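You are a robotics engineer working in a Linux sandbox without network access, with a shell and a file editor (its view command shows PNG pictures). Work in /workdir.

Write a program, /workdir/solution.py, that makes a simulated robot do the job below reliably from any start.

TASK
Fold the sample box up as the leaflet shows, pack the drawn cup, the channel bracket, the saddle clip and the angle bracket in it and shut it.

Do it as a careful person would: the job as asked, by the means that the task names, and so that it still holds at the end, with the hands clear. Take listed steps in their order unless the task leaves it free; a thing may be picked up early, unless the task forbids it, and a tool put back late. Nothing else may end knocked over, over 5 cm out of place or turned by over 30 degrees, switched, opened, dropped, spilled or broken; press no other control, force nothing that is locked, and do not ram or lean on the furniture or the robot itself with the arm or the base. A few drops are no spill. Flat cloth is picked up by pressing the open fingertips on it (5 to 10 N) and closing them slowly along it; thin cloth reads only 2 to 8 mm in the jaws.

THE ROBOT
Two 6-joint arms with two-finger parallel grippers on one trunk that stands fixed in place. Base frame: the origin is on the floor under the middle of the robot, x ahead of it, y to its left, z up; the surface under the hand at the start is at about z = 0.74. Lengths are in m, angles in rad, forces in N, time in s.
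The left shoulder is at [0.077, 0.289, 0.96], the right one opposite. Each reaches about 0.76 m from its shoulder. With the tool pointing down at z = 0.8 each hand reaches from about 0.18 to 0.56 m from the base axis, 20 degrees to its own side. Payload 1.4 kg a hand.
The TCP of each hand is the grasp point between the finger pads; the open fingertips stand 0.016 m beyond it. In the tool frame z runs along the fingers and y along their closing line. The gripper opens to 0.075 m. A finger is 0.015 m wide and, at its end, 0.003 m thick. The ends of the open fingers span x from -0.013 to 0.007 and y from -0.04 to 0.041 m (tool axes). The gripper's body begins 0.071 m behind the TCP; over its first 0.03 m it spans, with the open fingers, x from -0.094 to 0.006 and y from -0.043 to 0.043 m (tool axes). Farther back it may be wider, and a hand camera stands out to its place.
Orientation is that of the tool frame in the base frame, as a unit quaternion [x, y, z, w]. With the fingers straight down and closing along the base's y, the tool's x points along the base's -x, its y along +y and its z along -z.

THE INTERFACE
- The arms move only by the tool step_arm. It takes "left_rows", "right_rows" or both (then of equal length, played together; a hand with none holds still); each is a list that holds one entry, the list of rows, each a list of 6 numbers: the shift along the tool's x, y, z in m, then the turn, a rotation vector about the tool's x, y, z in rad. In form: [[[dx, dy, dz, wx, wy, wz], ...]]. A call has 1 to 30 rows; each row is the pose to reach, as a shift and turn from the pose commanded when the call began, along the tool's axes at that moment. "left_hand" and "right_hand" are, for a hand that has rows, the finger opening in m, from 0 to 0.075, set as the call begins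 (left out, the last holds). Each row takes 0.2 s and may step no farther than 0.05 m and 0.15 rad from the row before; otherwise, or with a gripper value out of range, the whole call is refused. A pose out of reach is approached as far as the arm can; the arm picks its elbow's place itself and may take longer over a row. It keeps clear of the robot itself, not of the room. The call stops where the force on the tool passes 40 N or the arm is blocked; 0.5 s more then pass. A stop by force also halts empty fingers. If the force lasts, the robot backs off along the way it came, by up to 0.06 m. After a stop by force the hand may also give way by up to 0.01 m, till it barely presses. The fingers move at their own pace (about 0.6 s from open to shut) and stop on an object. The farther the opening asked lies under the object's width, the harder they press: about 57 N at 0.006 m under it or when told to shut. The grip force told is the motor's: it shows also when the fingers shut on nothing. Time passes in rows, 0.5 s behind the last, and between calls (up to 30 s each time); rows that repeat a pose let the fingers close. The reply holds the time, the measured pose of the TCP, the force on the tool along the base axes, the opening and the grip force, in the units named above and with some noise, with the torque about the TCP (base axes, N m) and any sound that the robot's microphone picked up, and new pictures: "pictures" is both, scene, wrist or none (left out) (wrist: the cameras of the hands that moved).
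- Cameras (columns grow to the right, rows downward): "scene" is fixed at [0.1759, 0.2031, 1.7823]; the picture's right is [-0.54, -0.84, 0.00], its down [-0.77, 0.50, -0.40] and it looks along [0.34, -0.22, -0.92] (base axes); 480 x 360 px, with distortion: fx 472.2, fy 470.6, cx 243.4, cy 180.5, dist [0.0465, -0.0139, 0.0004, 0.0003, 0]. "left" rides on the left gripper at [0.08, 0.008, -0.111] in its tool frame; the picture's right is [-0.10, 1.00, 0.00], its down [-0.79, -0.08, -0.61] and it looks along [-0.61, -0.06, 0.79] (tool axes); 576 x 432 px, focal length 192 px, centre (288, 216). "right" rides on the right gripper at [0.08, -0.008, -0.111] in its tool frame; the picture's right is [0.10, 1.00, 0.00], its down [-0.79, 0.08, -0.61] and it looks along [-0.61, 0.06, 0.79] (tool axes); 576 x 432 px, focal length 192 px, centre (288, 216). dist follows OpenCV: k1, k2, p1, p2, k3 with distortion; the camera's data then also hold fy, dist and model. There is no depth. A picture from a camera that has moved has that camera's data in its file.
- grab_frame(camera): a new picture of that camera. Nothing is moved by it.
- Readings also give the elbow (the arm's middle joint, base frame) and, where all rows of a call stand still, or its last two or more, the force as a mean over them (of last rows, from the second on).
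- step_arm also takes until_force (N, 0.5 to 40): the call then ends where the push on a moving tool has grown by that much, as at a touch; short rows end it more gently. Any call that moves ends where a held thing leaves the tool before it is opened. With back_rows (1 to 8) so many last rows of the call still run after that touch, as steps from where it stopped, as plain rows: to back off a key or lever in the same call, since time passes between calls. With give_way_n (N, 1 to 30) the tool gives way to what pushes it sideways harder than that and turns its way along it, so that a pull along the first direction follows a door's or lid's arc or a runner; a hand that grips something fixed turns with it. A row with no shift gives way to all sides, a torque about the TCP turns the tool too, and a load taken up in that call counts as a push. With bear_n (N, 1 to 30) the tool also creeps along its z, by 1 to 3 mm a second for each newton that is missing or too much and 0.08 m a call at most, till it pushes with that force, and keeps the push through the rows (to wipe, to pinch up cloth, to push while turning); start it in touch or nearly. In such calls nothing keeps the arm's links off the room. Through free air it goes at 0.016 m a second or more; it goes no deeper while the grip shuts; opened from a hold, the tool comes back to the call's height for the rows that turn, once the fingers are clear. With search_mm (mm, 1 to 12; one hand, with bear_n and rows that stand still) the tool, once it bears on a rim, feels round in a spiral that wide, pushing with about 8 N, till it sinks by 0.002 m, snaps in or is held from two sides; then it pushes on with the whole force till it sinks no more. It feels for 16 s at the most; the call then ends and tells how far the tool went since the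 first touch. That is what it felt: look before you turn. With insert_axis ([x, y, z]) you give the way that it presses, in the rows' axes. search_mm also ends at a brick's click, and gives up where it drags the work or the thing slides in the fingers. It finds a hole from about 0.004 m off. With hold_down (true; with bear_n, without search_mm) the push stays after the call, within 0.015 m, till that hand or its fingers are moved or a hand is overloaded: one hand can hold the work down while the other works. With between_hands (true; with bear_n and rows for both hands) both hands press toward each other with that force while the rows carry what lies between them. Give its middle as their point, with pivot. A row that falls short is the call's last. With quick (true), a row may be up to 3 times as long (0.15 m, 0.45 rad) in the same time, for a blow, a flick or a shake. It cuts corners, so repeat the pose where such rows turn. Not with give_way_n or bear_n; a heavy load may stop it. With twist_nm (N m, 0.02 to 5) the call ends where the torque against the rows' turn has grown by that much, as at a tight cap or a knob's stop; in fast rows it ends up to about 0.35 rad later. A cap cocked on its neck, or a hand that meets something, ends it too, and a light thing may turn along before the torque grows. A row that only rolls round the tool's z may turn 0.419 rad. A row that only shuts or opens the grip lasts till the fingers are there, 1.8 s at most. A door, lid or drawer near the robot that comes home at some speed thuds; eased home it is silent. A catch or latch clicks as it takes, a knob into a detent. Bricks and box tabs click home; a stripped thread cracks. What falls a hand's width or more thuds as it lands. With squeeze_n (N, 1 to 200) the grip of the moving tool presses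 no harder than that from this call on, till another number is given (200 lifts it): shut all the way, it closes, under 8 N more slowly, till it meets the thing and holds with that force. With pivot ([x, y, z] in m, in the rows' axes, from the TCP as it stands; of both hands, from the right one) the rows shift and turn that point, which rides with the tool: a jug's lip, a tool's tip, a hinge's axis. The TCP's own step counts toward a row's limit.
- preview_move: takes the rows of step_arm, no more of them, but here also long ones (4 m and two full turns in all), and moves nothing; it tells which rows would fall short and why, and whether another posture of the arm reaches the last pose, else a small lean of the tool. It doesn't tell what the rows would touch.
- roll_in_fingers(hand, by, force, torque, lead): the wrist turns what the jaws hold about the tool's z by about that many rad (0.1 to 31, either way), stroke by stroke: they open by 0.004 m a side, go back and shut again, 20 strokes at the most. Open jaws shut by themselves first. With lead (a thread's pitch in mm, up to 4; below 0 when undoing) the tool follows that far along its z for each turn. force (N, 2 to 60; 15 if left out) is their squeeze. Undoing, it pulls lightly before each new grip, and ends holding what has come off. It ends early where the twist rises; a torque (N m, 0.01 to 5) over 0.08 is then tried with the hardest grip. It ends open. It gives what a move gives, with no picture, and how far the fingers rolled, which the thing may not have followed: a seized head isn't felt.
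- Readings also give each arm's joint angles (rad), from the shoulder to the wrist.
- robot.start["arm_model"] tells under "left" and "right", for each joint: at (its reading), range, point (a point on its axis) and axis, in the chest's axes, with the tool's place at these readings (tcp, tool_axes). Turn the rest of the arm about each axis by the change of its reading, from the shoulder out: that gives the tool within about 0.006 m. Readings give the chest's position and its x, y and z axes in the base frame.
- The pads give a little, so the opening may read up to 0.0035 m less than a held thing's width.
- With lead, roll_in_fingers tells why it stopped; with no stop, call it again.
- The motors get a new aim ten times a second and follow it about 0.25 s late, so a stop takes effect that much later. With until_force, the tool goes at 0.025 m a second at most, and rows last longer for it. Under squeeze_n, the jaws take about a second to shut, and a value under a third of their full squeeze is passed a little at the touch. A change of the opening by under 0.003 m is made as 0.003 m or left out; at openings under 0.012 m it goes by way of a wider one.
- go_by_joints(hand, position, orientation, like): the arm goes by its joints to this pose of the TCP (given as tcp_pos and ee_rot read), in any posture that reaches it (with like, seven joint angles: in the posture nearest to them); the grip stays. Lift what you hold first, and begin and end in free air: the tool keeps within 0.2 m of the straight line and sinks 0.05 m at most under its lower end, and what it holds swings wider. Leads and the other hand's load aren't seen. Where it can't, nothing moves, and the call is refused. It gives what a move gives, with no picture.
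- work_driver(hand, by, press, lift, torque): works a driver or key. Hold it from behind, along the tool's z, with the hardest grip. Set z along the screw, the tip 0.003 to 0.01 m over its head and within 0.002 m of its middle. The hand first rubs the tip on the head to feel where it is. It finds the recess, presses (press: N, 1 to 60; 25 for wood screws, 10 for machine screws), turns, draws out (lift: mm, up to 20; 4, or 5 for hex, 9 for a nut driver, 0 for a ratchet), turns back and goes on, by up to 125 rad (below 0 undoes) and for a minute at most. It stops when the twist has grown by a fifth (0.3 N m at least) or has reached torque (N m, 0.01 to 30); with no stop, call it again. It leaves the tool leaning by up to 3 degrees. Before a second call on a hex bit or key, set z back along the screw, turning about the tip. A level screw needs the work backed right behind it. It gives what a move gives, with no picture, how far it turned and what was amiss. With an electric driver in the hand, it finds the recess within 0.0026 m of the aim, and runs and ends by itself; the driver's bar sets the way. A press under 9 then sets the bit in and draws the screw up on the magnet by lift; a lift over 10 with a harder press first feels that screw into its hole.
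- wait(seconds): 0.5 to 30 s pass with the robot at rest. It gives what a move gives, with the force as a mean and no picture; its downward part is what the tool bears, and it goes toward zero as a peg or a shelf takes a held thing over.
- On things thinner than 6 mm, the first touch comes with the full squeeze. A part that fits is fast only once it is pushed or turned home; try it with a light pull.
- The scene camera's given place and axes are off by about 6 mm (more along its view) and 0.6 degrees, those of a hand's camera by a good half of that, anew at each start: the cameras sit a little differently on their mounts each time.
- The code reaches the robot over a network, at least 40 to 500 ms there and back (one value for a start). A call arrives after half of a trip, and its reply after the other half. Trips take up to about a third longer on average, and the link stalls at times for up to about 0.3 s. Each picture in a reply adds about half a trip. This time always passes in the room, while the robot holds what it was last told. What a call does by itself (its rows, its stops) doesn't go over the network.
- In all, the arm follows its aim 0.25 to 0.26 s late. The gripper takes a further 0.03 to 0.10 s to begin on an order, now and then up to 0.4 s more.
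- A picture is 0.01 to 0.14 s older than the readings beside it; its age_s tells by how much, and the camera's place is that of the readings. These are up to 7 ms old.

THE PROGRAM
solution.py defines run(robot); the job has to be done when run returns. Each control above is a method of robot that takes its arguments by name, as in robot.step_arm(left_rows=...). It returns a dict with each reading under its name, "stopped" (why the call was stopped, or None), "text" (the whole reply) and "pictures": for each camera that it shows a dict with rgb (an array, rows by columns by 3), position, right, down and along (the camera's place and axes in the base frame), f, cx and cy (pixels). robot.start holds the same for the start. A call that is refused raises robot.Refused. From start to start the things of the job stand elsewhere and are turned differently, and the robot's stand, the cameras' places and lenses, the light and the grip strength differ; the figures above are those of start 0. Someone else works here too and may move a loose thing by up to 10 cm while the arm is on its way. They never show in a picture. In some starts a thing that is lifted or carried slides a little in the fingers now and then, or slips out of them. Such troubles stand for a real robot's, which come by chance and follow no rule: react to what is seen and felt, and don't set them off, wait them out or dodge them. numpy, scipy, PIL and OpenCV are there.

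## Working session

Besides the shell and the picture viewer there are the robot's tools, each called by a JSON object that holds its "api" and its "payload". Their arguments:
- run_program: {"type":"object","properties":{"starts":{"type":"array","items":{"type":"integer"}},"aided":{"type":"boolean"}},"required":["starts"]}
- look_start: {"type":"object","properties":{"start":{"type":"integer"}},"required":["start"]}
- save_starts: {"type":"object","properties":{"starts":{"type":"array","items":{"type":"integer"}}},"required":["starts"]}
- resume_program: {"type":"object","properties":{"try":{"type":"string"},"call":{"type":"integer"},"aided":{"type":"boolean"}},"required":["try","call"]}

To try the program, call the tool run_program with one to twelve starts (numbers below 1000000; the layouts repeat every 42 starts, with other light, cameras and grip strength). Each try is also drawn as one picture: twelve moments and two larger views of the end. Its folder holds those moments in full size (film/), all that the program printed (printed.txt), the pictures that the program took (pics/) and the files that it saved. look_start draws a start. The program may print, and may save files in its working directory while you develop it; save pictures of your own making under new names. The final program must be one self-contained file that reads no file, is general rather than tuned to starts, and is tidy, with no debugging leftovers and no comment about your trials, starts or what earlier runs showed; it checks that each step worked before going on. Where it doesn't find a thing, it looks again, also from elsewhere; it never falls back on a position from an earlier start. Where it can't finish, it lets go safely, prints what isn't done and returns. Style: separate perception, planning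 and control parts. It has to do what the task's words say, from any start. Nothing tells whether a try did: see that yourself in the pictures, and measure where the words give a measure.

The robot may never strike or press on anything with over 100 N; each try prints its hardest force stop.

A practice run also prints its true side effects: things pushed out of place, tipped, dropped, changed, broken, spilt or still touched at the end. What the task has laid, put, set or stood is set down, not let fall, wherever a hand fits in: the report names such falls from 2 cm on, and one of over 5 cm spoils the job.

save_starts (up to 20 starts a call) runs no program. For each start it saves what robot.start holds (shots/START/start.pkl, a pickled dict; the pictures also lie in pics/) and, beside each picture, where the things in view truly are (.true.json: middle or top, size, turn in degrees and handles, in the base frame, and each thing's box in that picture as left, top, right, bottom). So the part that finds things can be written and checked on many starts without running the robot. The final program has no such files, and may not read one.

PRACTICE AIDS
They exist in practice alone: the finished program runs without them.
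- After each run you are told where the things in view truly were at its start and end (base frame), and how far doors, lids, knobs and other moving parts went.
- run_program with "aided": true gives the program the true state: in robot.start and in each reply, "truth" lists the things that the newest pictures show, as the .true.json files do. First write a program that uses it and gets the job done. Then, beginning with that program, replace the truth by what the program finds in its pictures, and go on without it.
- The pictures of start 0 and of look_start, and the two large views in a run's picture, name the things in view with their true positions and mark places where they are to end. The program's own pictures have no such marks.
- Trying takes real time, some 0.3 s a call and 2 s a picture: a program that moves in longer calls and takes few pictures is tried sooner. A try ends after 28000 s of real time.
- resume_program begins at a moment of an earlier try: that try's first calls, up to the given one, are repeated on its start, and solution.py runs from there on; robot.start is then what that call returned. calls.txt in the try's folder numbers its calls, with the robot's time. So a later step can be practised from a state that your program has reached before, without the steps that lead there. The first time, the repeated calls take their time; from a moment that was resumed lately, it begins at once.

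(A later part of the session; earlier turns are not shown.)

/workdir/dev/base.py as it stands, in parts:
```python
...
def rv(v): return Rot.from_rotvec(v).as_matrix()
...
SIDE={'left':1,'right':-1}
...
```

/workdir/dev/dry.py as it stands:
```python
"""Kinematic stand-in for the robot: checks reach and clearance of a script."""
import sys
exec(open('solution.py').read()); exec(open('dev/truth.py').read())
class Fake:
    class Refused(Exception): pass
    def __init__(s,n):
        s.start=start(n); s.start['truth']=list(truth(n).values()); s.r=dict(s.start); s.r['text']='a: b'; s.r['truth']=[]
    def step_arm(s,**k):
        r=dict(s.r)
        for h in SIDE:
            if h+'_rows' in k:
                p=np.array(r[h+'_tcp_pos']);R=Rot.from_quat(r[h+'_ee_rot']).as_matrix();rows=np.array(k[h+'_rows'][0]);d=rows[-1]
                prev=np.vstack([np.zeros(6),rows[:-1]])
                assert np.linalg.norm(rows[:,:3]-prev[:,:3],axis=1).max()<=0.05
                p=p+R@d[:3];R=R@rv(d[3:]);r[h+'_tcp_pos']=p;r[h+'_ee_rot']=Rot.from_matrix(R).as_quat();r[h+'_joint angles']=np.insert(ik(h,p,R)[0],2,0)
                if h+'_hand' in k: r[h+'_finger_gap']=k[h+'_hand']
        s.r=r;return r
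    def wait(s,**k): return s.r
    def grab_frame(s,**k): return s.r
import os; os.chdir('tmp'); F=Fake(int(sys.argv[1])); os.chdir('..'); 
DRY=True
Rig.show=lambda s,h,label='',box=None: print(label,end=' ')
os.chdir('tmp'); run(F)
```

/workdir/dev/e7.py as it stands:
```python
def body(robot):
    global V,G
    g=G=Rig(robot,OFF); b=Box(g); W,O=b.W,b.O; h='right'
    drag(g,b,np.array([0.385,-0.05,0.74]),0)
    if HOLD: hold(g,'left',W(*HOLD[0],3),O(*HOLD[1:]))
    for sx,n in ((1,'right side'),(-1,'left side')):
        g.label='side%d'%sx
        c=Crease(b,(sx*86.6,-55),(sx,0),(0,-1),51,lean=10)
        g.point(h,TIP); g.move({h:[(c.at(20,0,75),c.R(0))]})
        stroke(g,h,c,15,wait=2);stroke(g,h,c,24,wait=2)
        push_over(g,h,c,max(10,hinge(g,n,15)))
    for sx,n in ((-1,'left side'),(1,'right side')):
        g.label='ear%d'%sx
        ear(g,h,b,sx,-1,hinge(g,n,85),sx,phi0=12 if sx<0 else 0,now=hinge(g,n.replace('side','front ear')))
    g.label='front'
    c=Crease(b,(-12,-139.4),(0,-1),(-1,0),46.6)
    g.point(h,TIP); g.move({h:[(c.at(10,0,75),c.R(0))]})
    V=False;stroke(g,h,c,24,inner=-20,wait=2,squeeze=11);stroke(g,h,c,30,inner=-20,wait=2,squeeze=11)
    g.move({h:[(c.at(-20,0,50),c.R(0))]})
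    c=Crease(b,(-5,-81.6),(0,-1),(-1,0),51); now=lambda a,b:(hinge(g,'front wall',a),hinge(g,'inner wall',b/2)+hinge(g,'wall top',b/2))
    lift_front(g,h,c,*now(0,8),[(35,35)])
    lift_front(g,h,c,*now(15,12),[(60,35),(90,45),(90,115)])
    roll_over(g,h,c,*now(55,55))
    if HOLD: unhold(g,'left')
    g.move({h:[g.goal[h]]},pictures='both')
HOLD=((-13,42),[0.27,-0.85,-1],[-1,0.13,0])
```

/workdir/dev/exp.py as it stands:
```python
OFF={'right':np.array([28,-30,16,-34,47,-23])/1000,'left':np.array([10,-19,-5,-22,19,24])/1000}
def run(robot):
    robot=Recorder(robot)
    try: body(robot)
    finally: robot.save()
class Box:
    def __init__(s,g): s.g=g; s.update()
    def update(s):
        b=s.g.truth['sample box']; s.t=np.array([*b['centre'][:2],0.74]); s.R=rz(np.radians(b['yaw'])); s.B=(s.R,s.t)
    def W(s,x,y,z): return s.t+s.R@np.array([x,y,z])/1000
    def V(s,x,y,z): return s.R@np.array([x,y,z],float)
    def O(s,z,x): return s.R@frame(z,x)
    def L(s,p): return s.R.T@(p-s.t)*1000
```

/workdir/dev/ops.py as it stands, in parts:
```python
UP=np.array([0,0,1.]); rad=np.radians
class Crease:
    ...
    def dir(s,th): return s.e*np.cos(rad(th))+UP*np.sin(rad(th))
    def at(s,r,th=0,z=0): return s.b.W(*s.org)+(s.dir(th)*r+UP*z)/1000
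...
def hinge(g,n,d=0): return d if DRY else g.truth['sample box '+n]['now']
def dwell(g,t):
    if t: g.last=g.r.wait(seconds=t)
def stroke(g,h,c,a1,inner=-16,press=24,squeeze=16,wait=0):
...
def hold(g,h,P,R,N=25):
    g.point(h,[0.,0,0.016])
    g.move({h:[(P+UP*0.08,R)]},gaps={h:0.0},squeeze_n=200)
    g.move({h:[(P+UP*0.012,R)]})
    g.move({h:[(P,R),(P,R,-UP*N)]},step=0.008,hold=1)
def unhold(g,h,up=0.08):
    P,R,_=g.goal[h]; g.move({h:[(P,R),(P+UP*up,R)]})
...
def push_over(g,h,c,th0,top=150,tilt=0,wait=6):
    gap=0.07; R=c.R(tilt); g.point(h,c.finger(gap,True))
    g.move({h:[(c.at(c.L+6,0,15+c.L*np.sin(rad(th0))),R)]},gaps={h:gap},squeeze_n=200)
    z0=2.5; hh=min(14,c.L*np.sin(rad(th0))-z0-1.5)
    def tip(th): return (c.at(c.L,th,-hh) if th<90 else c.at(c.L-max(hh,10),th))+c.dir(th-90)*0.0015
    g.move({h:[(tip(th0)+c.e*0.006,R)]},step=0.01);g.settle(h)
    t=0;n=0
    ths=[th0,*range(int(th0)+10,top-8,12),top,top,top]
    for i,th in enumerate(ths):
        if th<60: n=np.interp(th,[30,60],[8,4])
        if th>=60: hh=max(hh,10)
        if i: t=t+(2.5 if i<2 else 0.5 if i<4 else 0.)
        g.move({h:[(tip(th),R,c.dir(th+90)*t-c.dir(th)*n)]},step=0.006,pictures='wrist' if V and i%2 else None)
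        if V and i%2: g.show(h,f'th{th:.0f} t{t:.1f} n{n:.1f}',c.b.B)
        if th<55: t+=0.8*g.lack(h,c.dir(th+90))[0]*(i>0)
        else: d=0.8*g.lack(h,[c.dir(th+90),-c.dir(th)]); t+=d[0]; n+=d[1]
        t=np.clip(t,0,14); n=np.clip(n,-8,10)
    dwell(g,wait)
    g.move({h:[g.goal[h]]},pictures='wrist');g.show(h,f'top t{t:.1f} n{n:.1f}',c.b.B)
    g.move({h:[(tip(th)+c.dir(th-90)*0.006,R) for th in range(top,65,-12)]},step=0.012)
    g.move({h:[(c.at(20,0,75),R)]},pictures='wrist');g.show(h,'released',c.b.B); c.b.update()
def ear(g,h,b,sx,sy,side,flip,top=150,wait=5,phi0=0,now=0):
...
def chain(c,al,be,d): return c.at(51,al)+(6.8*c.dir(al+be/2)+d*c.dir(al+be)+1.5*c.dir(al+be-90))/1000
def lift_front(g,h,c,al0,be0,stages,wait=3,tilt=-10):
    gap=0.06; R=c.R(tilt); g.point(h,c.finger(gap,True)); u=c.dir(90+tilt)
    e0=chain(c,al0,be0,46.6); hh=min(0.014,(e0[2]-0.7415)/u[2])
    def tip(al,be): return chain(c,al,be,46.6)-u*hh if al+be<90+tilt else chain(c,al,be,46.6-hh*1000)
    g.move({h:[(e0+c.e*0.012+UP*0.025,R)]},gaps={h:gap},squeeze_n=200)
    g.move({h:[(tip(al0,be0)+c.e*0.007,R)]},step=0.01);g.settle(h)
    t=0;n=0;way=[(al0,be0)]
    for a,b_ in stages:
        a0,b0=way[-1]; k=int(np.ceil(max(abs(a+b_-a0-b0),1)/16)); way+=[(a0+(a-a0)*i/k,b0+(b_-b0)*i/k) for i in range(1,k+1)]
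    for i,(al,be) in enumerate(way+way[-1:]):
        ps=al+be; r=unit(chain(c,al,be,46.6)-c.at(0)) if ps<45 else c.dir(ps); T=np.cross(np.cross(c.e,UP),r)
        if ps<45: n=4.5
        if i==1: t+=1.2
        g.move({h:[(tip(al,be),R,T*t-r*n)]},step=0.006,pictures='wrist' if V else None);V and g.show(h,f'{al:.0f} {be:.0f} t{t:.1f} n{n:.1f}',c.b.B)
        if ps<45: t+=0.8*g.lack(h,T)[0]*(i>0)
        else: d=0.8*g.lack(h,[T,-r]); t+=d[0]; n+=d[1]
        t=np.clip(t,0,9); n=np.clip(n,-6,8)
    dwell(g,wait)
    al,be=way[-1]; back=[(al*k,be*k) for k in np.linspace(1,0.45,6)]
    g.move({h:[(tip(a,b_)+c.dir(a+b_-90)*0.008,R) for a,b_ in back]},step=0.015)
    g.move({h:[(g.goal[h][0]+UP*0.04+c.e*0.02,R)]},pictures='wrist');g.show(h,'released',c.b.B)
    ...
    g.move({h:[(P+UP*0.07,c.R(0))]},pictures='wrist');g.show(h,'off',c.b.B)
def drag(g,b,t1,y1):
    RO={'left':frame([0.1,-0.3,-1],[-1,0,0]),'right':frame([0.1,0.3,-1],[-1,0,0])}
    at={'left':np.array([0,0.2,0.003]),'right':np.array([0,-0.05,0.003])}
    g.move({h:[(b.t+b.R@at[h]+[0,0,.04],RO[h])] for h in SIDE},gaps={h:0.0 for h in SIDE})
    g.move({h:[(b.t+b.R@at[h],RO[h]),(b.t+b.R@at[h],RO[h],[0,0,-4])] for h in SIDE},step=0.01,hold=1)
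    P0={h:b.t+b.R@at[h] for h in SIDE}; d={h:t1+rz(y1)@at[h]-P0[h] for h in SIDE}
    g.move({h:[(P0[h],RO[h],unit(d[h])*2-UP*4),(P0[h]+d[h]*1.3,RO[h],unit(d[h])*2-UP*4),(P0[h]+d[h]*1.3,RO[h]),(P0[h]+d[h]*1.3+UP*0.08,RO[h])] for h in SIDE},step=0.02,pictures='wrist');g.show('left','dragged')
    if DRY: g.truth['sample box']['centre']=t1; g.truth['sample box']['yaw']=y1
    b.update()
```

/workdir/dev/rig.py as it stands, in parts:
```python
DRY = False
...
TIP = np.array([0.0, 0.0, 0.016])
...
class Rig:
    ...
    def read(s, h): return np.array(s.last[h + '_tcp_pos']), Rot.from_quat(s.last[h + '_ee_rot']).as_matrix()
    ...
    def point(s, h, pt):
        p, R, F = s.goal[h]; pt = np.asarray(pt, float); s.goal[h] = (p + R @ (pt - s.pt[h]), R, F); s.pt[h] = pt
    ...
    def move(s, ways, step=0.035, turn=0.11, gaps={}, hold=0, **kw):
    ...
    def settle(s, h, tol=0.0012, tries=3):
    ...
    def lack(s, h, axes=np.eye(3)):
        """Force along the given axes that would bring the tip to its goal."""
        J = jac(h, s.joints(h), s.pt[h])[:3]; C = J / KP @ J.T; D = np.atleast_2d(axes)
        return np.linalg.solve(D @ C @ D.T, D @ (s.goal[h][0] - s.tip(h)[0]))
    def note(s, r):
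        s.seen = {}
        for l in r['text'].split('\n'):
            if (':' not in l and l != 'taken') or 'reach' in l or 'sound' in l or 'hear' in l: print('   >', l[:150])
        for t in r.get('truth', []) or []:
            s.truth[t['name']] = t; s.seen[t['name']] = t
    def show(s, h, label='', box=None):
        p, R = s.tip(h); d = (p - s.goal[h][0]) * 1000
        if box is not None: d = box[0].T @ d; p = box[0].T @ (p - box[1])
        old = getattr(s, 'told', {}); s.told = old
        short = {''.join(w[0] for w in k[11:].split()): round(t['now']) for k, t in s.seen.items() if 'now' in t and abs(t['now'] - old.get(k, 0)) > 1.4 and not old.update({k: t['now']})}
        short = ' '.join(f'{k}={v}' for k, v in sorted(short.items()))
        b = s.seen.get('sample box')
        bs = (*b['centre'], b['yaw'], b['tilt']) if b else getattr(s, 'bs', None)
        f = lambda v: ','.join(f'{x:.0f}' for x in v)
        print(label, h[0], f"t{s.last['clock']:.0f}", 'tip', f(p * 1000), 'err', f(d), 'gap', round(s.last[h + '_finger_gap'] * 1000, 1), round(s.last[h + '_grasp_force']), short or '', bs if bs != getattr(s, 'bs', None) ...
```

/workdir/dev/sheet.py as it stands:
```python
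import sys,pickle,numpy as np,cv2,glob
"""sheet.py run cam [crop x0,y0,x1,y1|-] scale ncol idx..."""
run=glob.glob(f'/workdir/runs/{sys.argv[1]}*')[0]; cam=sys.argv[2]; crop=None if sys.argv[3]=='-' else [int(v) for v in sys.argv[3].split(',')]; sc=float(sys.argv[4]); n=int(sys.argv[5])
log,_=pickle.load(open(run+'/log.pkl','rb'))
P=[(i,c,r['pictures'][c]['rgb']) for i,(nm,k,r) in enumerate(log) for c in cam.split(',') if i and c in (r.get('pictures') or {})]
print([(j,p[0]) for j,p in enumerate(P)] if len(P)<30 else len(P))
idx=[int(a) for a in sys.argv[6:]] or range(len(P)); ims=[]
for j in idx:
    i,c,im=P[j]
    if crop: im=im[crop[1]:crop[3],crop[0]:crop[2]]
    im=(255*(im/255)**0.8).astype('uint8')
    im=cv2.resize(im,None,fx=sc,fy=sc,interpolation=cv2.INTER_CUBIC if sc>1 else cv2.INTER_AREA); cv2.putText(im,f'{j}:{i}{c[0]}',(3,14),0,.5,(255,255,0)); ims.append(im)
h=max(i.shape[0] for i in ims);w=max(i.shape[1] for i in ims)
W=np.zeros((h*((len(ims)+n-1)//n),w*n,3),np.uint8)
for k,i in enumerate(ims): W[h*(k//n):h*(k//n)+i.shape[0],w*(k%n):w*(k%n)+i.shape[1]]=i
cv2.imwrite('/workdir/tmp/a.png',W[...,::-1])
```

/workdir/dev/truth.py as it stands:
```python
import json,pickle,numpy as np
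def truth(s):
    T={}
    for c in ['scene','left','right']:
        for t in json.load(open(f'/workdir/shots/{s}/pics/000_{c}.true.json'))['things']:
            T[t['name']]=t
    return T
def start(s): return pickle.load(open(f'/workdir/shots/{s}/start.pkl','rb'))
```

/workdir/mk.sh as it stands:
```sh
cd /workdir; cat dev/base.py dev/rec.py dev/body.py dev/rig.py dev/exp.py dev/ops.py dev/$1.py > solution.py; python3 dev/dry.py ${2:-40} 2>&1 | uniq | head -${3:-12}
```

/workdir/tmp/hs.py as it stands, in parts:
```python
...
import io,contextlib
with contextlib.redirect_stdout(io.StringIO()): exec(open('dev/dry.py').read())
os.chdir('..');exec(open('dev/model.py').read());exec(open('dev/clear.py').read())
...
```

```bash
cd /workdir && python3 - <<'E'
s=open('dev/rig.py').read()
s=s.replace("        f = lambda v: ','.join(f'{x:.0f}' for x in v)\n","        f = lambda v: ','.join(f'{x:.0f}' for x in v)\n        if getattr(s, 'quiet', 0): return short and label in ('released', 'off') and print(short, end='; ')\n")
open('dev/rig.py','w').write(s)
s=open('dev/ops.py').read()
s=s.replace("stages,wait=3,tilt=-10):","stages,wait=3,tilt=-10,deep=0.014,rim=None):").replace("hh=min(0.014,(e0[2]-0.7415)/u[2])","hh=min(deep,(e0[2]-0.7415)/u[2])")
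s=s.replace("""    dwell(g,wait)
    al,be=way[-1]; back""","""    if rim:
        F=-c.e*3; ax=np.cross(c.e,UP); prev=25
        for w in (25,35,45,55,65,75,85,95,95):
            F=rv(ax*rad(w-prev))@F; prev=w
            P=c.at(51,90)+(6.8*c.dir(90+w)+rim*c.dir(105+w)+1.5*c.dir(15+w))/1000
            g.move({h:[(P,R,F)]},step=0.006,hold=2,pictures='wrist');g.show(h,f'rim{w} F{F@c.e:.1f},{F[2]:.1f}',c.b.B)
            D=np.array([c.e,UP]); F=F+0.8*g.lack(h,D)@D; F*=min(1,20/max(np.linalg.norm(F),1e-6))
        dwell(g,wait)
        g.move({h:[(P+UP*0.01,R),(P+UP*0.03+c.e*0.02,R),(P+UP*0.05+c.e*0.07,R)]},step=0.012,pictures='wrist');g.show(h,'released',c.b.B)
        return
    dwell(g,wait)
    al,be=way[-1]; back""")
open('dev/ops.py','w').write(s)
s=open('dev/e7.py').read()
s=s.replace("[(60,35),(90,45),(90,115)])","[(55,25),(90,30)],deep=0.038,rim=8)").replace("    drag(g,b","    g.quiet=1;drag(g,b").replace("    lift_front(g,h,c,*now(15,12)","    g.quiet=0;lift_front(g,h,c,*now(15,12)").replace("O(*HOLD[1:]))","O(*HOLD[1:]),30)")
open('dev/e7.py','w').write(s)
E
sh mk.sh e7
```

```text
dragged open open top t1.2 n1.2 released open open top t0.0 n-0.4 released off off open open released rim25 F-3.0,0.0 rim35 F-0.5,2.1 rim45 F0.1,1.8 rim55 F0.2,1.8 rim65 F0.2,1.7 rim75 F0.2,1.9 rim85 F0.0,2.2 rim95 F-0.3,2.9 rim95 F0.1,3.2 released up z56 F2.0 z48 F0.0 z40 F0.0 z32 F0.0 z24 F0.0 z24 F0.0 gap F0.0 gap F0.0 pinch down off 
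```

{"api": "run_program", "payload": {"starts": [40], "aided": true}}

```text
start 40: the program ran to its end; ended at 321 s after 166 calls; force stops 0; side effects: sample box inner is still touched; picture: runs/027_start40/film.png
truly, at the start (base frame, m): sample box middle [0.407, -0.031, 0.741], turned -6.0 degrees; drawn cup middle [0.383, -0.358, 0.749], turned 87.0 degrees; sample box inside top [0.407, -0.029, 0.743], turned -6.0 degrees; channel bracket middle [0.32, -0.323, 0.749], turned 113.0 degrees; saddle clip middle [0.374, 0.359, 0.749], turned -81.0 degrees; angle bracket middle [0.492, 0.403, 0.749], turned 139.0 degrees; sample box left front ear middle [0.284, -0.126, 0.741], turned to -0.0 degrees (shut 90.0, open 0.0); sample box front wall middle [0.395, -0.137, 0.741], turned to -0.0 degrees (shut 90.0, open 0.0); sample box left side middle [0.295, -0.019, 0.741], turned to 0.0 degrees (shut 90.0, open 0.0); sample box wall top middle [0.392, -0.166, 0.741], turned to -0.0 degrees (shut 90.0, open 0.0); sample box inner wall middle [0.389, -0.194, 0.741], turned to -0.0 degrees (shut 90.0, open 0.0); sample box left back ear middle [0.307, 0.087, 0.741], turned to 0.0 degrees (shut 90.0, open 0.0); sample box left lid wing middle [0.328, 0.191, 0.741], turned to 0.0 degrees (shut 90.0, open 0.0); sample box right front ear middle [0.507, -0.149, 0.741], turned to -0.0 degrees (shut 90.0, open 0.0); sample box back wall middle [0.418, 0.076, 0.741], turned to -0.0 degrees (shut 90.0, open 0.0); sample box right side middle [0.518, -0.042, 0.741], turned to 0.0 degrees (shut 90.0, open 0.0)
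truly, at the end (base frame, m): sample box middle [0.389, -0.045, 0.741], turned -4.0 degrees; drawn cup middle [0.383, -0.358, 0.749], turned 87.0 degrees; sample box inside top [0.389, -0.043, 0.743], turned -4.0 degrees; channel bracket middle [0.32, -0.323, 0.749], turned 113.0 degrees; saddle clip middle [0.374, 0.359, 0.749], turned -81.0 degrees; angle bracket middle [0.492, 0.403, 0.749], turned 139.0 degrees; sample box inner wall middle [0.384, -0.118, 0.814], turned to 12.0 degrees (shut 90.0, open 0.0); sample box wall top middle [0.383, -0.138, 0.794], turned to 48.3 degrees (shut 90.0, open 0.0); sample box front wall middle [0.383, -0.133, 0.766], turned to 75.0 degrees (shut 90.0, open 0.0); sample box left front ear middle [0.323, -0.121, 0.77], turned to 87.1 degrees (shut 90.0, open 0.0); sample box right front ear middle [0.445, -0.129, 0.771], turned to 87.1 degrees (shut 90.0, open 0.0); sample box back wall middle [0.396, 0.062, 0.742], turned to 0.2 degrees (shut 90.0, open 0.0); sample box left side middle [0.299, -0.039, 0.767], turned to 82.8 degrees (shut 90.0, open 0.0); sample box left back ear middle [0.306, 0.067, 0.767], turned to -0.8 degrees (shut 90.0, open 0.0); sample box right side middle [0.479, -0.051, 0.767], turned to 80.5 degrees (shut 90.0, open 0.0); sample box right back ear middle [0.487, 0.055, 0.767], turned to -0.9 degrees (shut 90.0, open 0.0)
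truly, parts that move: sample box left front ear turns from 90 (shut) to 0 (open) degrees: -0 at the start, -10.4 to 149 on the way, 87.1 at the end; sample box front wall turns from 90 (shut) to 0 (open) degrees: -0 at the start, -0.3 to 95.5 on the way, 75 at the end; sample box left side turns from 90 (shut) to 0 (open) degrees: 0 at the start, 0 to 139.6 on the way, 82.8 at the end; sample box wall top turns from 90 (shut) to 0 (open) degrees: -0 at the start, -0 to 73.5 on the way, 48.3 at the end; sample box inner wall turns from 90 (shut) to 0 (open) degrees: -0 at the start, -0 to 25.4 on the way, 12 at the end; sample box left back ear turns from 90 (shut) to 0 (open) degrees: 0 at the start, -10.4 to 0.3 on the way, -0.8 at the end; sample box left lid wing turns from 90 (shut) to 0 (open) degrees: 0 at the start, 0 to 0.2 on the way, 0.2 at the end; sample box right front ear turns from 90 (shut) to 0 (open) degrees: -0 at the start, -3.1 to 148.9 on the way, 87.1 at the end
rbe=-1 rfe=-1 rs=80; lbe=-1 lfe=-1 ls=83; lfe=87; rfe=87; fw=15 iw=10 rfe=87 wt=9; rim25 F-3.0,0.0 r t279 tip -5,-73,69 err -0,2,3 gap 60.5 1 fw=91 iw=12 lfe=94 rfe=93 wt=14 (0.389, -0.046, 0.741, -4.0, 0)
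rim35 F-2.7,-1.5 r t280 tip -5,-72,68 err -0,1,4 gap 60.5 2 lfe=98 rfe=95 wt=15 
rim45 F-2.3,-3.4 r t281 tip -5,-73,65 err 0,-3,3 gap 60.5 2 lfe=101 rfe=97 
rim55 F-2.0,-5.0 r t282 tip -5,-75,62 err 0,-6,1 gap 60.5 1 lfe=104 rfe=100 
rim65 F-1.9,-6.2 r t284 tip -5,-77,57 err 0,-9,-2 gap 60.5 1 iw=10 wt=12 
rim75 F-2.1,-6.5 r t285 tip -5,-77,56 err 0,-10,1 gap 60.5 2  
rim85 F-2.2,-7.7 r t286 tip -5,-77,56 err 0,-10,3 gap 60.5 1 lfe=106 rfe=101 rs=79 
rim95 F-2.2,-9.8 r t288 tip -5,-77,56 err -0,-10,5 gap 60.5 1 fw=92 
rim95 F-3.9,-12.4 r t289 tip -5,-76,56 err -0,-9,5 gap 60.5 1 lfe=115 rfe=107 
released r t296 tip -5,-136,101 err -0,1,0 gap 60.5 0 fw=53 lfe=87 ls=81 rfe=87 wt=9 
up r t301 tip -5,-64,69 err -0,-9,4 gap 36.0 0 fw=94 iw=20 lfe=113 rfe=108 wt=23 
z56 F2.0 r t302 tip -5,-92,63 err 0,-9,6 gap 36.0 0 fw=95 iw=22 lfe=123 ls=78 rfe=122 wt=44 
z48 F4.1 r t303 tip -5,-90,59 err -0,-7,9 gap 36.0 0 wt=52 
z40 F7.5 r t304 tip -5,-90,58 err 0,-7,16 gap 36.0 0  
z32 F13.6 r t305 tip -5,-90,56 err -0,-7,23 gap 35.6 0 rfe=123 wt=54 
z24 F22.0 r t306 tip -8,-92,50 err -3,-9,24 gap 35.6 0  
z24 F22.0 r t307 tip -8,-92,50 err -3,-9,24 gap 35.6 0 lfe=125 wt=57 
gap F22.0 r t308 tip -8,-83,48 err -3,0,26 gap 25.6 0 ls=80 rfe=125 rs=80 wt=58 
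gap F22.0 r t310 tip -7,-75,48 err -2,8,26 gap 16.2 0 iw=20 
pinch r t312 tip -5,-65,47 err -0,13,28 gap 0.0 41 fw=94 iw=14 lfe=128 ls=82 rfe=127 rs=83 wt=68 
down r t314 tip -3,-63,52 err 2,15,32 gap 0.0 41  
off r t317 tip -7,-77,89 err -2,1,-1 gap 29.9 0 fw=76 iw=12 lfe=87 rfe=87 rs=81 wt=48
```

```bash
cd /workdir && python3 dev/sheet.py 027 right 130,40,450,280 1.0 4 14 16 18 20 22 23 24 25 26 28 33 35
```

```text
37
```

View /workdir/tmp/a.png

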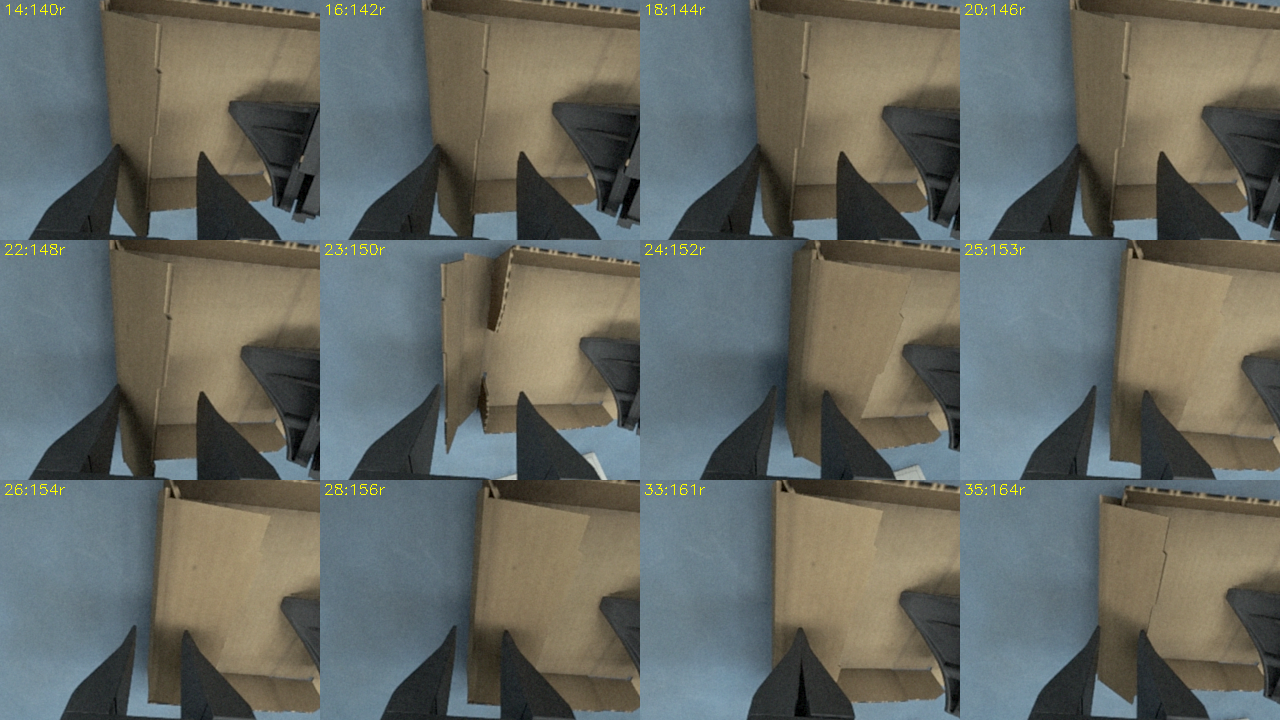

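```bash
cd /workdir && python3 - <<'E'
s=open('dev/ops.py').read()
a=s.index("    if rim:"); b=s.index("        dwell(g,wait)\n        g.move({h:[(P+UP*0.01")
s=s[:a]+'''    if rim:
        f=3; o=c.at(51,90); w=25
        for i in range(12):
            d=g.tip(h)[0]-o; now=w if DRY else np.degrees(np.arctan2(-d@c.e,d[2]))
            if now>88: break
            if i: f=np.clip(f+(2 if now<w-12 else 0.7 if now<w-6 else -0.7 if now>w+3 else 0),0,16)
            w=min(max(now,0)+18,95); P=o+c.dir(90+w)*rim/1000
            g.move({h:[(P,R,c.dir(180+w-9)*f)]},step=0.006,hold=1,pictures='wrist');g.show(h,f'rim{now:.0f}>{w:.0f} f{f:.1f}',c.b.B)
'''+s[b:]
open('dev/ops.py','w').write(s)
s=open('dev/e7.py').read()
s=s.replace("deep=0.038,rim=8)","deep=0.032,rim=19)").replace("hinge(g,n,15)))","hinge(g,n,15)),top=164)").replace("(90,30)]","(88,22)]")
open('dev/e7.py','w').write(s)
E
sh mk.sh e7
```

```text
dragged open open top t0.0 n-1.3 released open open top t0.0 n-0.0 released off off open open released rim25>43 f3.0 rim43>61 f3.0 rim61>79 f3.0 rim79>95 f3.0 released up z56 F2.0 z48 F0.0 z40 F0.0 z32 F0.0 z24 F0.0 z24 F0.0 gap F0.0 gap F0.0 pinch down off 
```

{"api": "run_program", "payload": {"starts": [40], "aided": true}}

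```text
start 40: the program ran to its end; ended at 324 s after 173 calls; force stops 0; side effects: none; picture: runs/028_start40/film.png
truly, at the start (base frame, m): sample box middle [0.407, -0.031, 0.741], turned -6.0 degrees; drawn cup middle [0.383, -0.358, 0.749], turned 87.0 degrees; sample box inside top [0.407, -0.029, 0.743], turned -6.0 degrees; channel bracket middle [0.32, -0.323, 0.749], turned 113.0 degrees; saddle clip middle [0.374, 0.359, 0.749], turned -81.0 degrees; angle bracket middle [0.492, 0.403, 0.749], turned 139.0 degrees; sample box left front ear middle [0.284, -0.126, 0.741], turned to -0.0 degrees (shut 90.0, open 0.0); sample box front wall middle [0.395, -0.137, 0.741], turned to -0.0 degrees (shut 90.0, open 0.0); sample box left side middle [0.295, -0.019, 0.741], turned to 0.0 degrees (shut 90.0, open 0.0); sample box wall top middle [0.392, -0.166, 0.741], turned to -0.0 degrees (shut 90.0, open 0.0); sample box inner wall middle [0.389, -0.194, 0.741], turned to -0.0 degrees (shut 90.0, open 0.0); sample box left back ear middle [0.307, 0.087, 0.741], turned to 0.0 degrees (shut 90.0, open 0.0); sample box left lid wing middle [0.328, 0.191, 0.741], turned to 0.0 degrees (shut 90.0, open 0.0); sample box right front ear middle [0.507, -0.149, 0.741], turned to -0.0 degrees (shut 90.0, open 0.0); sample box back wall middle [0.418, 0.076, 0.741], turned to -0.0 degrees (shut 90.0, open 0.0); sample box right side middle [0.518, -0.042, 0.741], turned to 0.0 degrees (shut 90.0, open 0.0)
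truly, at the end (base frame, m): sample box middle [0.388, -0.047, 0.741], turned -3.0 degrees; drawn cup middle [0.383, -0.358, 0.749], turned 87.0 degrees; sample box inside top [0.389, -0.046, 0.743], turned -3.0 degrees; channel bracket middle [0.32, -0.323, 0.749], turned 113.0 degrees; saddle clip middle [0.374, 0.359, 0.749], turned -81.0 degrees; angle bracket middle [0.492, 0.403, 0.749], turned 139.0 degrees; sample box wall top middle [0.385, -0.126, 0.793], turned to 76.3 degrees (shut 90.0, open 0.0); sample box inner wall middle [0.385, -0.122, 0.769], turned to 102.6 degrees (shut 90.0, open 0.0); sample box front wall middle [0.384, -0.129, 0.767], turned to 89.6 degrees (shut 90.0, open 0.0); sample box left front ear middle [0.327, -0.123, 0.767], turned to 89.6 degrees (shut 90.0, open 0.0); sample box right front ear middle [0.442, -0.128, 0.768], turned to 89.6 degrees (shut 90.0, open 0.0); sample box back wall middle [0.394, 0.06, 0.742], turned to 0.2 degrees (shut 90.0, open 0.0); sample box left side middle [0.302, -0.043, 0.767], turned to 90.0 degrees (shut 90.0, open 0.0); sample box left back ear middle [0.288, 0.058, 0.767], turned to -40.7 degrees (shut 90.0, open 0.0); sample box right back ear middle [0.481, 0.055, 0.767], turned to -0.8 degrees (shut 90.0, open 0.0); sample box right side middle [0.475, -0.052, 0.767], turned to 88.6 degrees (shut 90.0, open 0.0)
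truly, parts that move: sample box left front ear turns from 90 (shut) to 0 (open) degrees: -0 at the start, -74.7 to 148.6 on the way, 89.6 at the end; sample box front wall turns from 90 (shut) to 0 (open) degrees: -0 at the start, -0.3 to 90.7 on the way, 89.6 at the end; sample box left side turns from 90 (shut) to 0 (open) degrees: 0 at the start, 0 to 159.8 on the way, 90 at the end; sample box wall top turns from 90 (shut) to 0 (open) degrees: -0 at the start, -0 to 98.2 on the way, 76.3 at the end; sample box inner wall turns from 90 (shut) to 0 (open) degrees: -0 at the start, -0.4 to 109.2 on the way, 102.6 at the end; sample box left back ear turns from 90 (shut) to 0 (open) degrees: 0 at the start, -74.7 to 0.2 on the way, -40.7 at the end; sample box left lid wing turns from 90 (shut) to 0 (open) degrees: 0 at the start, 0 to 0.2 on the way, 0.2 at the end; sample box right front ear turns from 90 (shut) to 0 (open) degrees: -0 at the start, -11.6 to 150.1 on the way, 89.6 at the end
rbe=-1 rfe=-1 rs=83; lbe=-41 lfe=-41 ls=94; lfe=87 ls=88; rfe=88; fw=15 iw=8 rfe=88 wt=8; rim8>26 f3.0 r t286 tip -6,-72,72 err -1,1,2 gap 59.8 1 fw=90 iw=12 lfe=90 rfe=91 wt=14 (0.388, -0.047, 0.741, -3.0, 0)
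rim25>43 f3.0 r t287 tip -6,-70,71 err -1,-1,4 gap 59.8 1 iw=15 wt=18 
rim33>51 f3.7 r t288 tip -7,-69,70 err -2,-2,5 gap 59.8 2 iw=17 wt=20 
rim37>55 f5.7 r t289 tip -6,-66,69 err -1,-0,5 gap 59.8 2 iw=19 lfe=94 wt=24 
rim43>61 f6.4 r t290 tip -7,-64,67 err -2,1,5 gap 59.8 2 rfe=93 wt=31 
rim51>69 f7.1 r t291 tip -6,-61,62 err -1,3,3 gap 59.8 0 rfe=95 wt=45 
rim64>82 f7.1 r t292 tip -6,-60,57 err -1,3,2 gap 59.4 0 rfe=98 wt=60 
rim78>95 f7.1 r t293 tip -6,-60,53 err -1,2,2 gap 59.4 0 lfe=92 rs=86 wt=72 
released r t300 tip -6,-133,101 err -1,-0,-0 gap 59.4 0 fw=52 iw=8 lfe=87 rfe=88 rs=83 wt=40 
up r t304 tip -5,-57,67 err -0,-2,1 gap 35.3 0 fw=88 iw=11 lfe=90 rfe=93 wt=54 
z56 F2.0 r t305 tip -5,-87,59 err -0,-4,1 gap 35.3 0 fw=90 iw=16 rfe=98 wt=65 
z48 F2.5 r t306 tip -5,-86,53 err -0,-3,3 gap 35.3 0 iw=18 rs=87 wt=74 
z40 F3.8 r t307 tip -6,-84,42 err -1,-1,0 gap 35.3 0 iw=19 ls=89 rfe=94 rs=90 wt=92 
z32 F3.8 r t308 tip -5,-83,37 err -0,0,4 gap 35.6 0 wt=96 
z24 F5.2 r t310 tip -5,-83,29 err -0,0,3 gap 35.6 1 iw=30 wt=98 
z24 F6.5 r t310 tip -5,-83,25 err 0,1,-1 gap 35.6 2 iw=36 rfe=92 
gap F6.2 r t312 tip -4,-84,21 err 1,-1,-1 gap 26.3 2 iw=52 
gap F5.8 r t313 tip -4,-82,21 err 1,1,-1 gap 19.4 26 fw=89 iw=68 rfe=90 wt=93 
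pinch r t315 tip -4,-80,21 err 1,-1,1 gap 8.6 50 iw=109 wt=71 
down r t317 tip -4,-80,20 err 1,-2,0 gap 8.6 49  
off r t320 tip -2,-82,90 err 3,-4,0 gap 29.5 0 iw=103 wt=76
```

```bash
cd /workdir && python3 - <<'E'
import pickle
log,_=pickle.load(open('runs/028_start40/log.pkl','rb'))
for i in range(len(log)-6,len(log)):
    n,k,r=log[i]; print(i,n,[l[:160] for l in r['text'].split('\n') if not l.startswith(('left_','right_','chest'))], [x for x in r if not x.startswith(('left_','right_'))])
E
tail -8 runs/028_start40/calls.txt | cut -c1-200; python3 dev/sheet.py 028 right,scene - 0.8 3 33 34 35
```

```text
168 step_arm ['clock: 315.2', "right joints allow a turn about the tool's z of: [1.571, -2.618]"] ['stopped', 'text', 'clock', "right joints allow a turn about the tool's z of", 'chest position', 'chest axes', 'truth', 'pictures']
169 step_arm ['clock: 317.3', "right joints allow a turn about the tool's z of: [1.571, -2.618]"] ['stopped', 'text', 'clock', "right joints allow a turn about the tool's z of", 'chest position', 'chest axes', 'truth', 'pictures']
170 step_arm ['clock: 319.1', "right joints allow a turn about the tool's z of: [1.571, -2.618]"] ['stopped', 'text', 'clock', "right joints allow a turn about the tool's z of", 'chest position', 'chest axes', 'truth', 'pictures']
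171 step_arm ['clock: 320.2', "right joints allow a turn about the tool's z of: [1.571, -2.618]"] ['stopped', 'text', 'clock', "right joints allow a turn about the tool's z of", 'chest position', 'chest axes', 'truth', 'pictures']
172 step_arm ['clock: 323.4', "left joints allow a turn about the tool's z of: [2.618, -1.396]"] ['stopped', 'text', 'clock', "left joints allow a turn about the tool's z of", 'chest position', 'chest axes', 'truth', 'pictures']
173 step_arm ['clock: 324.3', "right joints allow a turn about the tool's z of: [1.571, -2.618]"] ['stopped', 'text', 'clock', "right joints allow a turn about the tool's z of", 'chest position', 'chest axes', 'truth', 'pictures']
166 311.7 s step_arm
167 313.1 s step_arm
168 315.2 s step_arm
169 317.3 s step_arm
170 319.1 s step_arm
171 320.2 s step_arm
172 323.4 s step_arm
173 324.3 s step_arm
37
```

View /workdir/tmp/a.png

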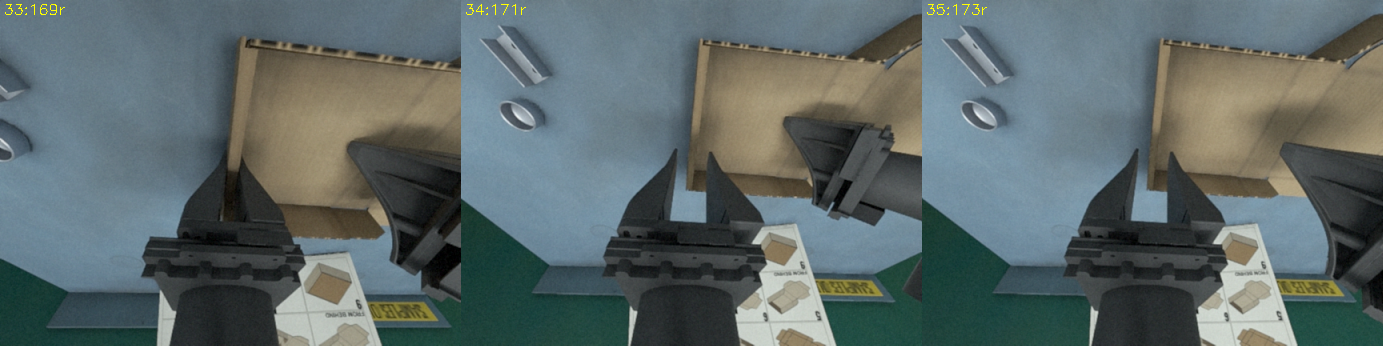

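```bash
cd /workdir && python3 - <<'E'
import pickle,glob,collections
for f in sorted(glob.glob('runs/02[3-8]*/log.pkl')):
    log,_=pickle.load(open(f,'rb')); C=collections.Counter()
    for i,(n,k,r) in enumerate(log):
        for l in r['text'].split('\n'):
            if not l.startswith(('left','right','chest','clock')): C[l[:100]]+=1
    print(f,dict(C))
print(log[167][2]['text'])
E
ls tmp pics | head -60
```

```text
runs/023_start40/log.pkl {}
runs/024_start40/log.pkl {}
runs/025_start40/log.pkl {}
runs/026_start40/log.pkl {}
runs/027_start40/log.pkl {}
runs/028_start40/log.pkl {}
clock: 313.1
left_tcp_pos: [0.3669, 0.0153, 0.7441]
left_ee_rot: [0.035, 0.939, -0.333, 0.083]
left_ft_force: [-0.3, 1.4, 28.6]
left_mean force: [0.1, 0.72, 29.49]
left_torque: [-0.34, 0.0, 0.01]
left_finger_gap: 0.0
left_grasp_force: 44.2
left_joint angles: [0.503, 0.745, 0.0, 2.049, -0.155, 1.059, 0.562]
left_elbow: [0.2342, 0.2039, 1.1539]
right_tcp_pos: [0.3817, -0.1217, 0.7792]
right_ee_rot: [0.049, 0.998, 0.02, -0.018]
right_ft_force: [0.6, -1.1, 5.6]
right_mean force: [1.68, -0.33, 5.05]
right_torque: [0.28, -0.11, -0.03]
right_finger_gap: 0.0194
right_grasp_force: 26.2
right_joint angles: [0.424, 0.735, 0.0, 1.655, 0.764, 1.518, 0.522]
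right_elbow: [0.2401, -0.219, 1.1559]
right joints allow a turn about the tool's z of: [1.571, -2.618]
chest position: [-0.0005, -0.0, 0.96]
chest axes: [[1.0, 0.0, 0.0005], [0.0, 1.0, 0.0], [-0.0005, 0.0, 1.0]]
pics:

tmp:
a.png
b.png
cal.pkl
cal.py
cal2.py
fr.py
hs.py
k.py
lay.py
log.pkl
mos.py
rect.py
rect0.npy
rect3.npy
rect4.npy
```

```bash
cd /workdir && cat > dev/rec.py <<'E'
import copy, base64
STATE=('cmd','goal','dir','qgoal','trim','pt','gap','truth','told')
RESUME=None
class Recorder:
    def __init__(s,robot):
        s._r=robot; s.start=robot.start; s.log=[('start',{},robot.start)]; s.Refused=robot.Refused; s.rig=None; s.states=[None]
    def __getattr__(s,name):
        f=getattr(s._r,name)
        def call(**kw):
            r=f(**kw); s.log.append((name,kw,r)); s.states.append(s.rig and copy.deepcopy({k:getattr(s.rig,k,{}) for k in STATE})); return r
        return call
    def attach(s,g):
        s.rig=g
        if RESUME:
            for k,v in pickle.loads(base64.b64decode(RESUME)).items(): setattr(g,k,v)
            g.note(g.last)
        return g
    def save(s,extra=None):
        pickle.dump((s.log,s.states),open('log.pkl','wb'))
E
cat > dev/resume.py <<'E'
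"""resume.py RUN INDEX: prints the RESUME line for that call of the run's own log, and stores the reply for the dry run."""
import sys,glob,base64
exec(open('/workdir/dev/base.py').read())
log,states=pickle.load(open(glob.glob(f'/workdir/runs/{sys.argv[1]}*')[0]+'/log.pkl','rb')); n=int(sys.argv[2])
if states: st=states[n]
else:
    r=log[0][2]; cmd={h:(np.array(r[h+'_tcp_pos']),Rot.from_quat(r[h+'_ee_rot']).as_matrix()) for h in SIDE}; truth={}
    for nm,k,r in log[:n+1]:
        truth.update({t['name']:t for t in r.get('truth') or []})
        for h in SIDE:
            if h+'_rows' in k: d=np.array(k[h+'_rows'][0][-1]); p,R=cmd[h]; cmd[h]=(p+R@d[:3],R@rv(d[3:]))
    st=dict(cmd=cmd,truth=truth)
pickle.dump((log[n][2],st),open('/workdir/tmp/resume.pkl','wb'))
print('RESUME=%r'%base64.b64encode(pickle.dumps(st,2)).decode())
E
cat > mk.sh <<'E'
cd /workdir; cat dev/base.py dev/rec.py dev/body.py dev/rig.py dev/exp.py dev/ops.py dev/$1.py > solution.py
if [ -n "$2" ]; then python3 dev/resume.py $2 $3 >> solution.py; fi
python3 dev/dry.py 40 2>&1 | uniq | head -${4:-14}
E
python3 - <<'E'
s=open('dev/dry.py').read()
s=s.replace("s.r=dict(s.start);","s.start=dict(pickle.load(open('/workdir/tmp/resume.pkl','rb'))[0]) if RESUME else s.start; s.r=dict(s.start);")
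s=s.replace("    def step_arm(s,**k):","        if RESUME:\n            for h,(p,R) in pickle.load(open('/workdir/tmp/resume.pkl','rb'))[1]['cmd'].items(): s.r[h+'_tcp_pos']=p; s.r[h+'_ee_rot']=Rot.from_matrix(R).as_quat()\n    def step_arm(s,**k):")
open('dev/dry.py','w').write(s)
s=open('dev/rig.py').read()
s=s.replace("if (':' not in l and l != 'taken') or 'reach' in l or 'sound' in l or 'hear' in l:","if (l != 'taken' and not l.startswith(('left', 'right', 'chest', 'clock'))) or 'reach' in l or 'sound' in l or 'hear' in l:")
open('dev/rig.py','w').write(s)
E
cat > dev/e8.py <<'E'
def body(robot):
    global V,G
    g=G=robot.attach(Rig(robot,OFF)); b=Box(g); W,O=b.W,b.O
    h='right'; g.point(h,TIP); R=O([0,0,-1],[-1,0,0]); P=W(0,-77.5,54)
    g.move({h:[(P+UP*0.03,R)]},gaps={h:0.0},squeeze_n=200)
    g.move({h:[(P+UP*0.006,R)]},step=0.01);g.settle(h)
    for F in (10,20,30):
        g.move({h:[(P,R,-UP*F)]},hold=5,pictures='wrist');g.show(h,f'rim{F}',b.B)
    unhold(g,'left',0.1)
    unhold(g,h,0.02);g.move({h:[g.goal[h]]},pictures='wrist');g.show(h,'free',b.B);b.update()
    hold(g,h,W(0,-77.5,54),O([0.15,0.3,-1],[-1,0,0]),20)
    h='left'
    ear(g,h,b,-1,1,90,-1,phi0=18,now=hinge(g,'left back ear'))
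    ear(g,h,b,1,1,89,1,now=hinge(g,'right back ear'))
    g.move({h:[(W(0,240,110),O([0,0,-1],[0,1,0]))]})
    unhold(g,'right',0.06)
    R=O([0.27,0.85,-1],[-1,-0.13,0]); g.move({'right':[(W(-13,150,110),R)]})
    hold(g,'right',W(-13,150,3),R)
    for sx,n in ((1,'right lid wing'),(-1,'left lid wing')):
        c=Crease(b,(sx*82.1,243),(sx,0),(0,1),42.9,lean=10)
        g.point(h,TIP); g.move({h:[(c.at(20,0,75),c.R(0))]})
        stroke(g,h,c,15,inner=-20,wait=2);stroke(g,h,c,24,inner=-20,wait=2)
        push_over(g,h,c,max(10,hinge(g,n,15)),top=168)
    c=Crease(b,(-12,285.7),(0,1),(-1,0),42.8)
    g.point(h,TIP); g.move({h:[(c.at(20,0,75),c.R(0))]})
    unhold(g,'right',0.01); hold(g,'right',W(-13,185,3),R)
    stroke(g,h,c,15,inner=-20,wait=2);stroke(g,h,c,24,inner=-20,wait=2)
    push_over(g,h,c,max(10,hinge(g,'lid flap',15)),top=125)
    unhold(g,'right',0.1)
    g.move({h:[g.goal[h]]},pictures='both')
E
sh mk.sh e8 028 171
```

```text
   > a: b
rim10    > a: b
rim20    > a: b
rim30 !! jump 4 0
   > a: b
free    > a: b
   > a: b
!! near 20 21 0.03 shelf 0.056
   > a: b
!! near 0 8 0.03 shelf 0.057
   > a: b
off    > a: b
   > a: b
!! near 20 21 0.016 shelf 0.098
```

```bash
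cd /workdir && sed -i "s/'a: b'/'clock: 1'/" dev/dry.py && sed -i 's/O(\[0.15,0.3,-1\],\[-1,0,0\]),20/O([0.1,0.6,-1],[-1,0,0]),20/; s/W(0,-77.5,54),O(\[0.1/W(0,-76,54),O([0.1/' dev/e8.py && sh mk.sh e8 028 171 30
```

```text
rim10 rim20 rim30 !! jump 4 0
free off off !! near 6 7 0.017 shelf 0.098
!! near 0 1 0.021 shelf 0.091
open open top t0.0 n-1.2 released open open top t0.0 n0.1 released open open !! near 1 2 0.025 shelf 0.093
!! near 1 2 0.018 shelf 0.093
!! near 1 2 0.009 shelf 0.093
!! near 0 1 0.009 shelf 0.093
top t0.0 n-1.2 !! near 0 5 0.015 shelf 0.093
released 
```

```bash
cd /workdir && sed -i "s/W(0,240,110),O/W(40,290,110),O/; s/W(-13,185,3),R)/W(-13,166,3),R,30)/" dev/e8.py && sh mk.sh e8 028 171 30
```

```text
rim10 rim20 rim30 !! jump 4 0
free off off open open top t0.0 n-1.2 released open open top t0.0 n0.1 released open open !! near 1 2 0.028 shelf 0.091
!! near 0 1 0.028 shelf 0.091
top t0.0 n-1.2 released 
```

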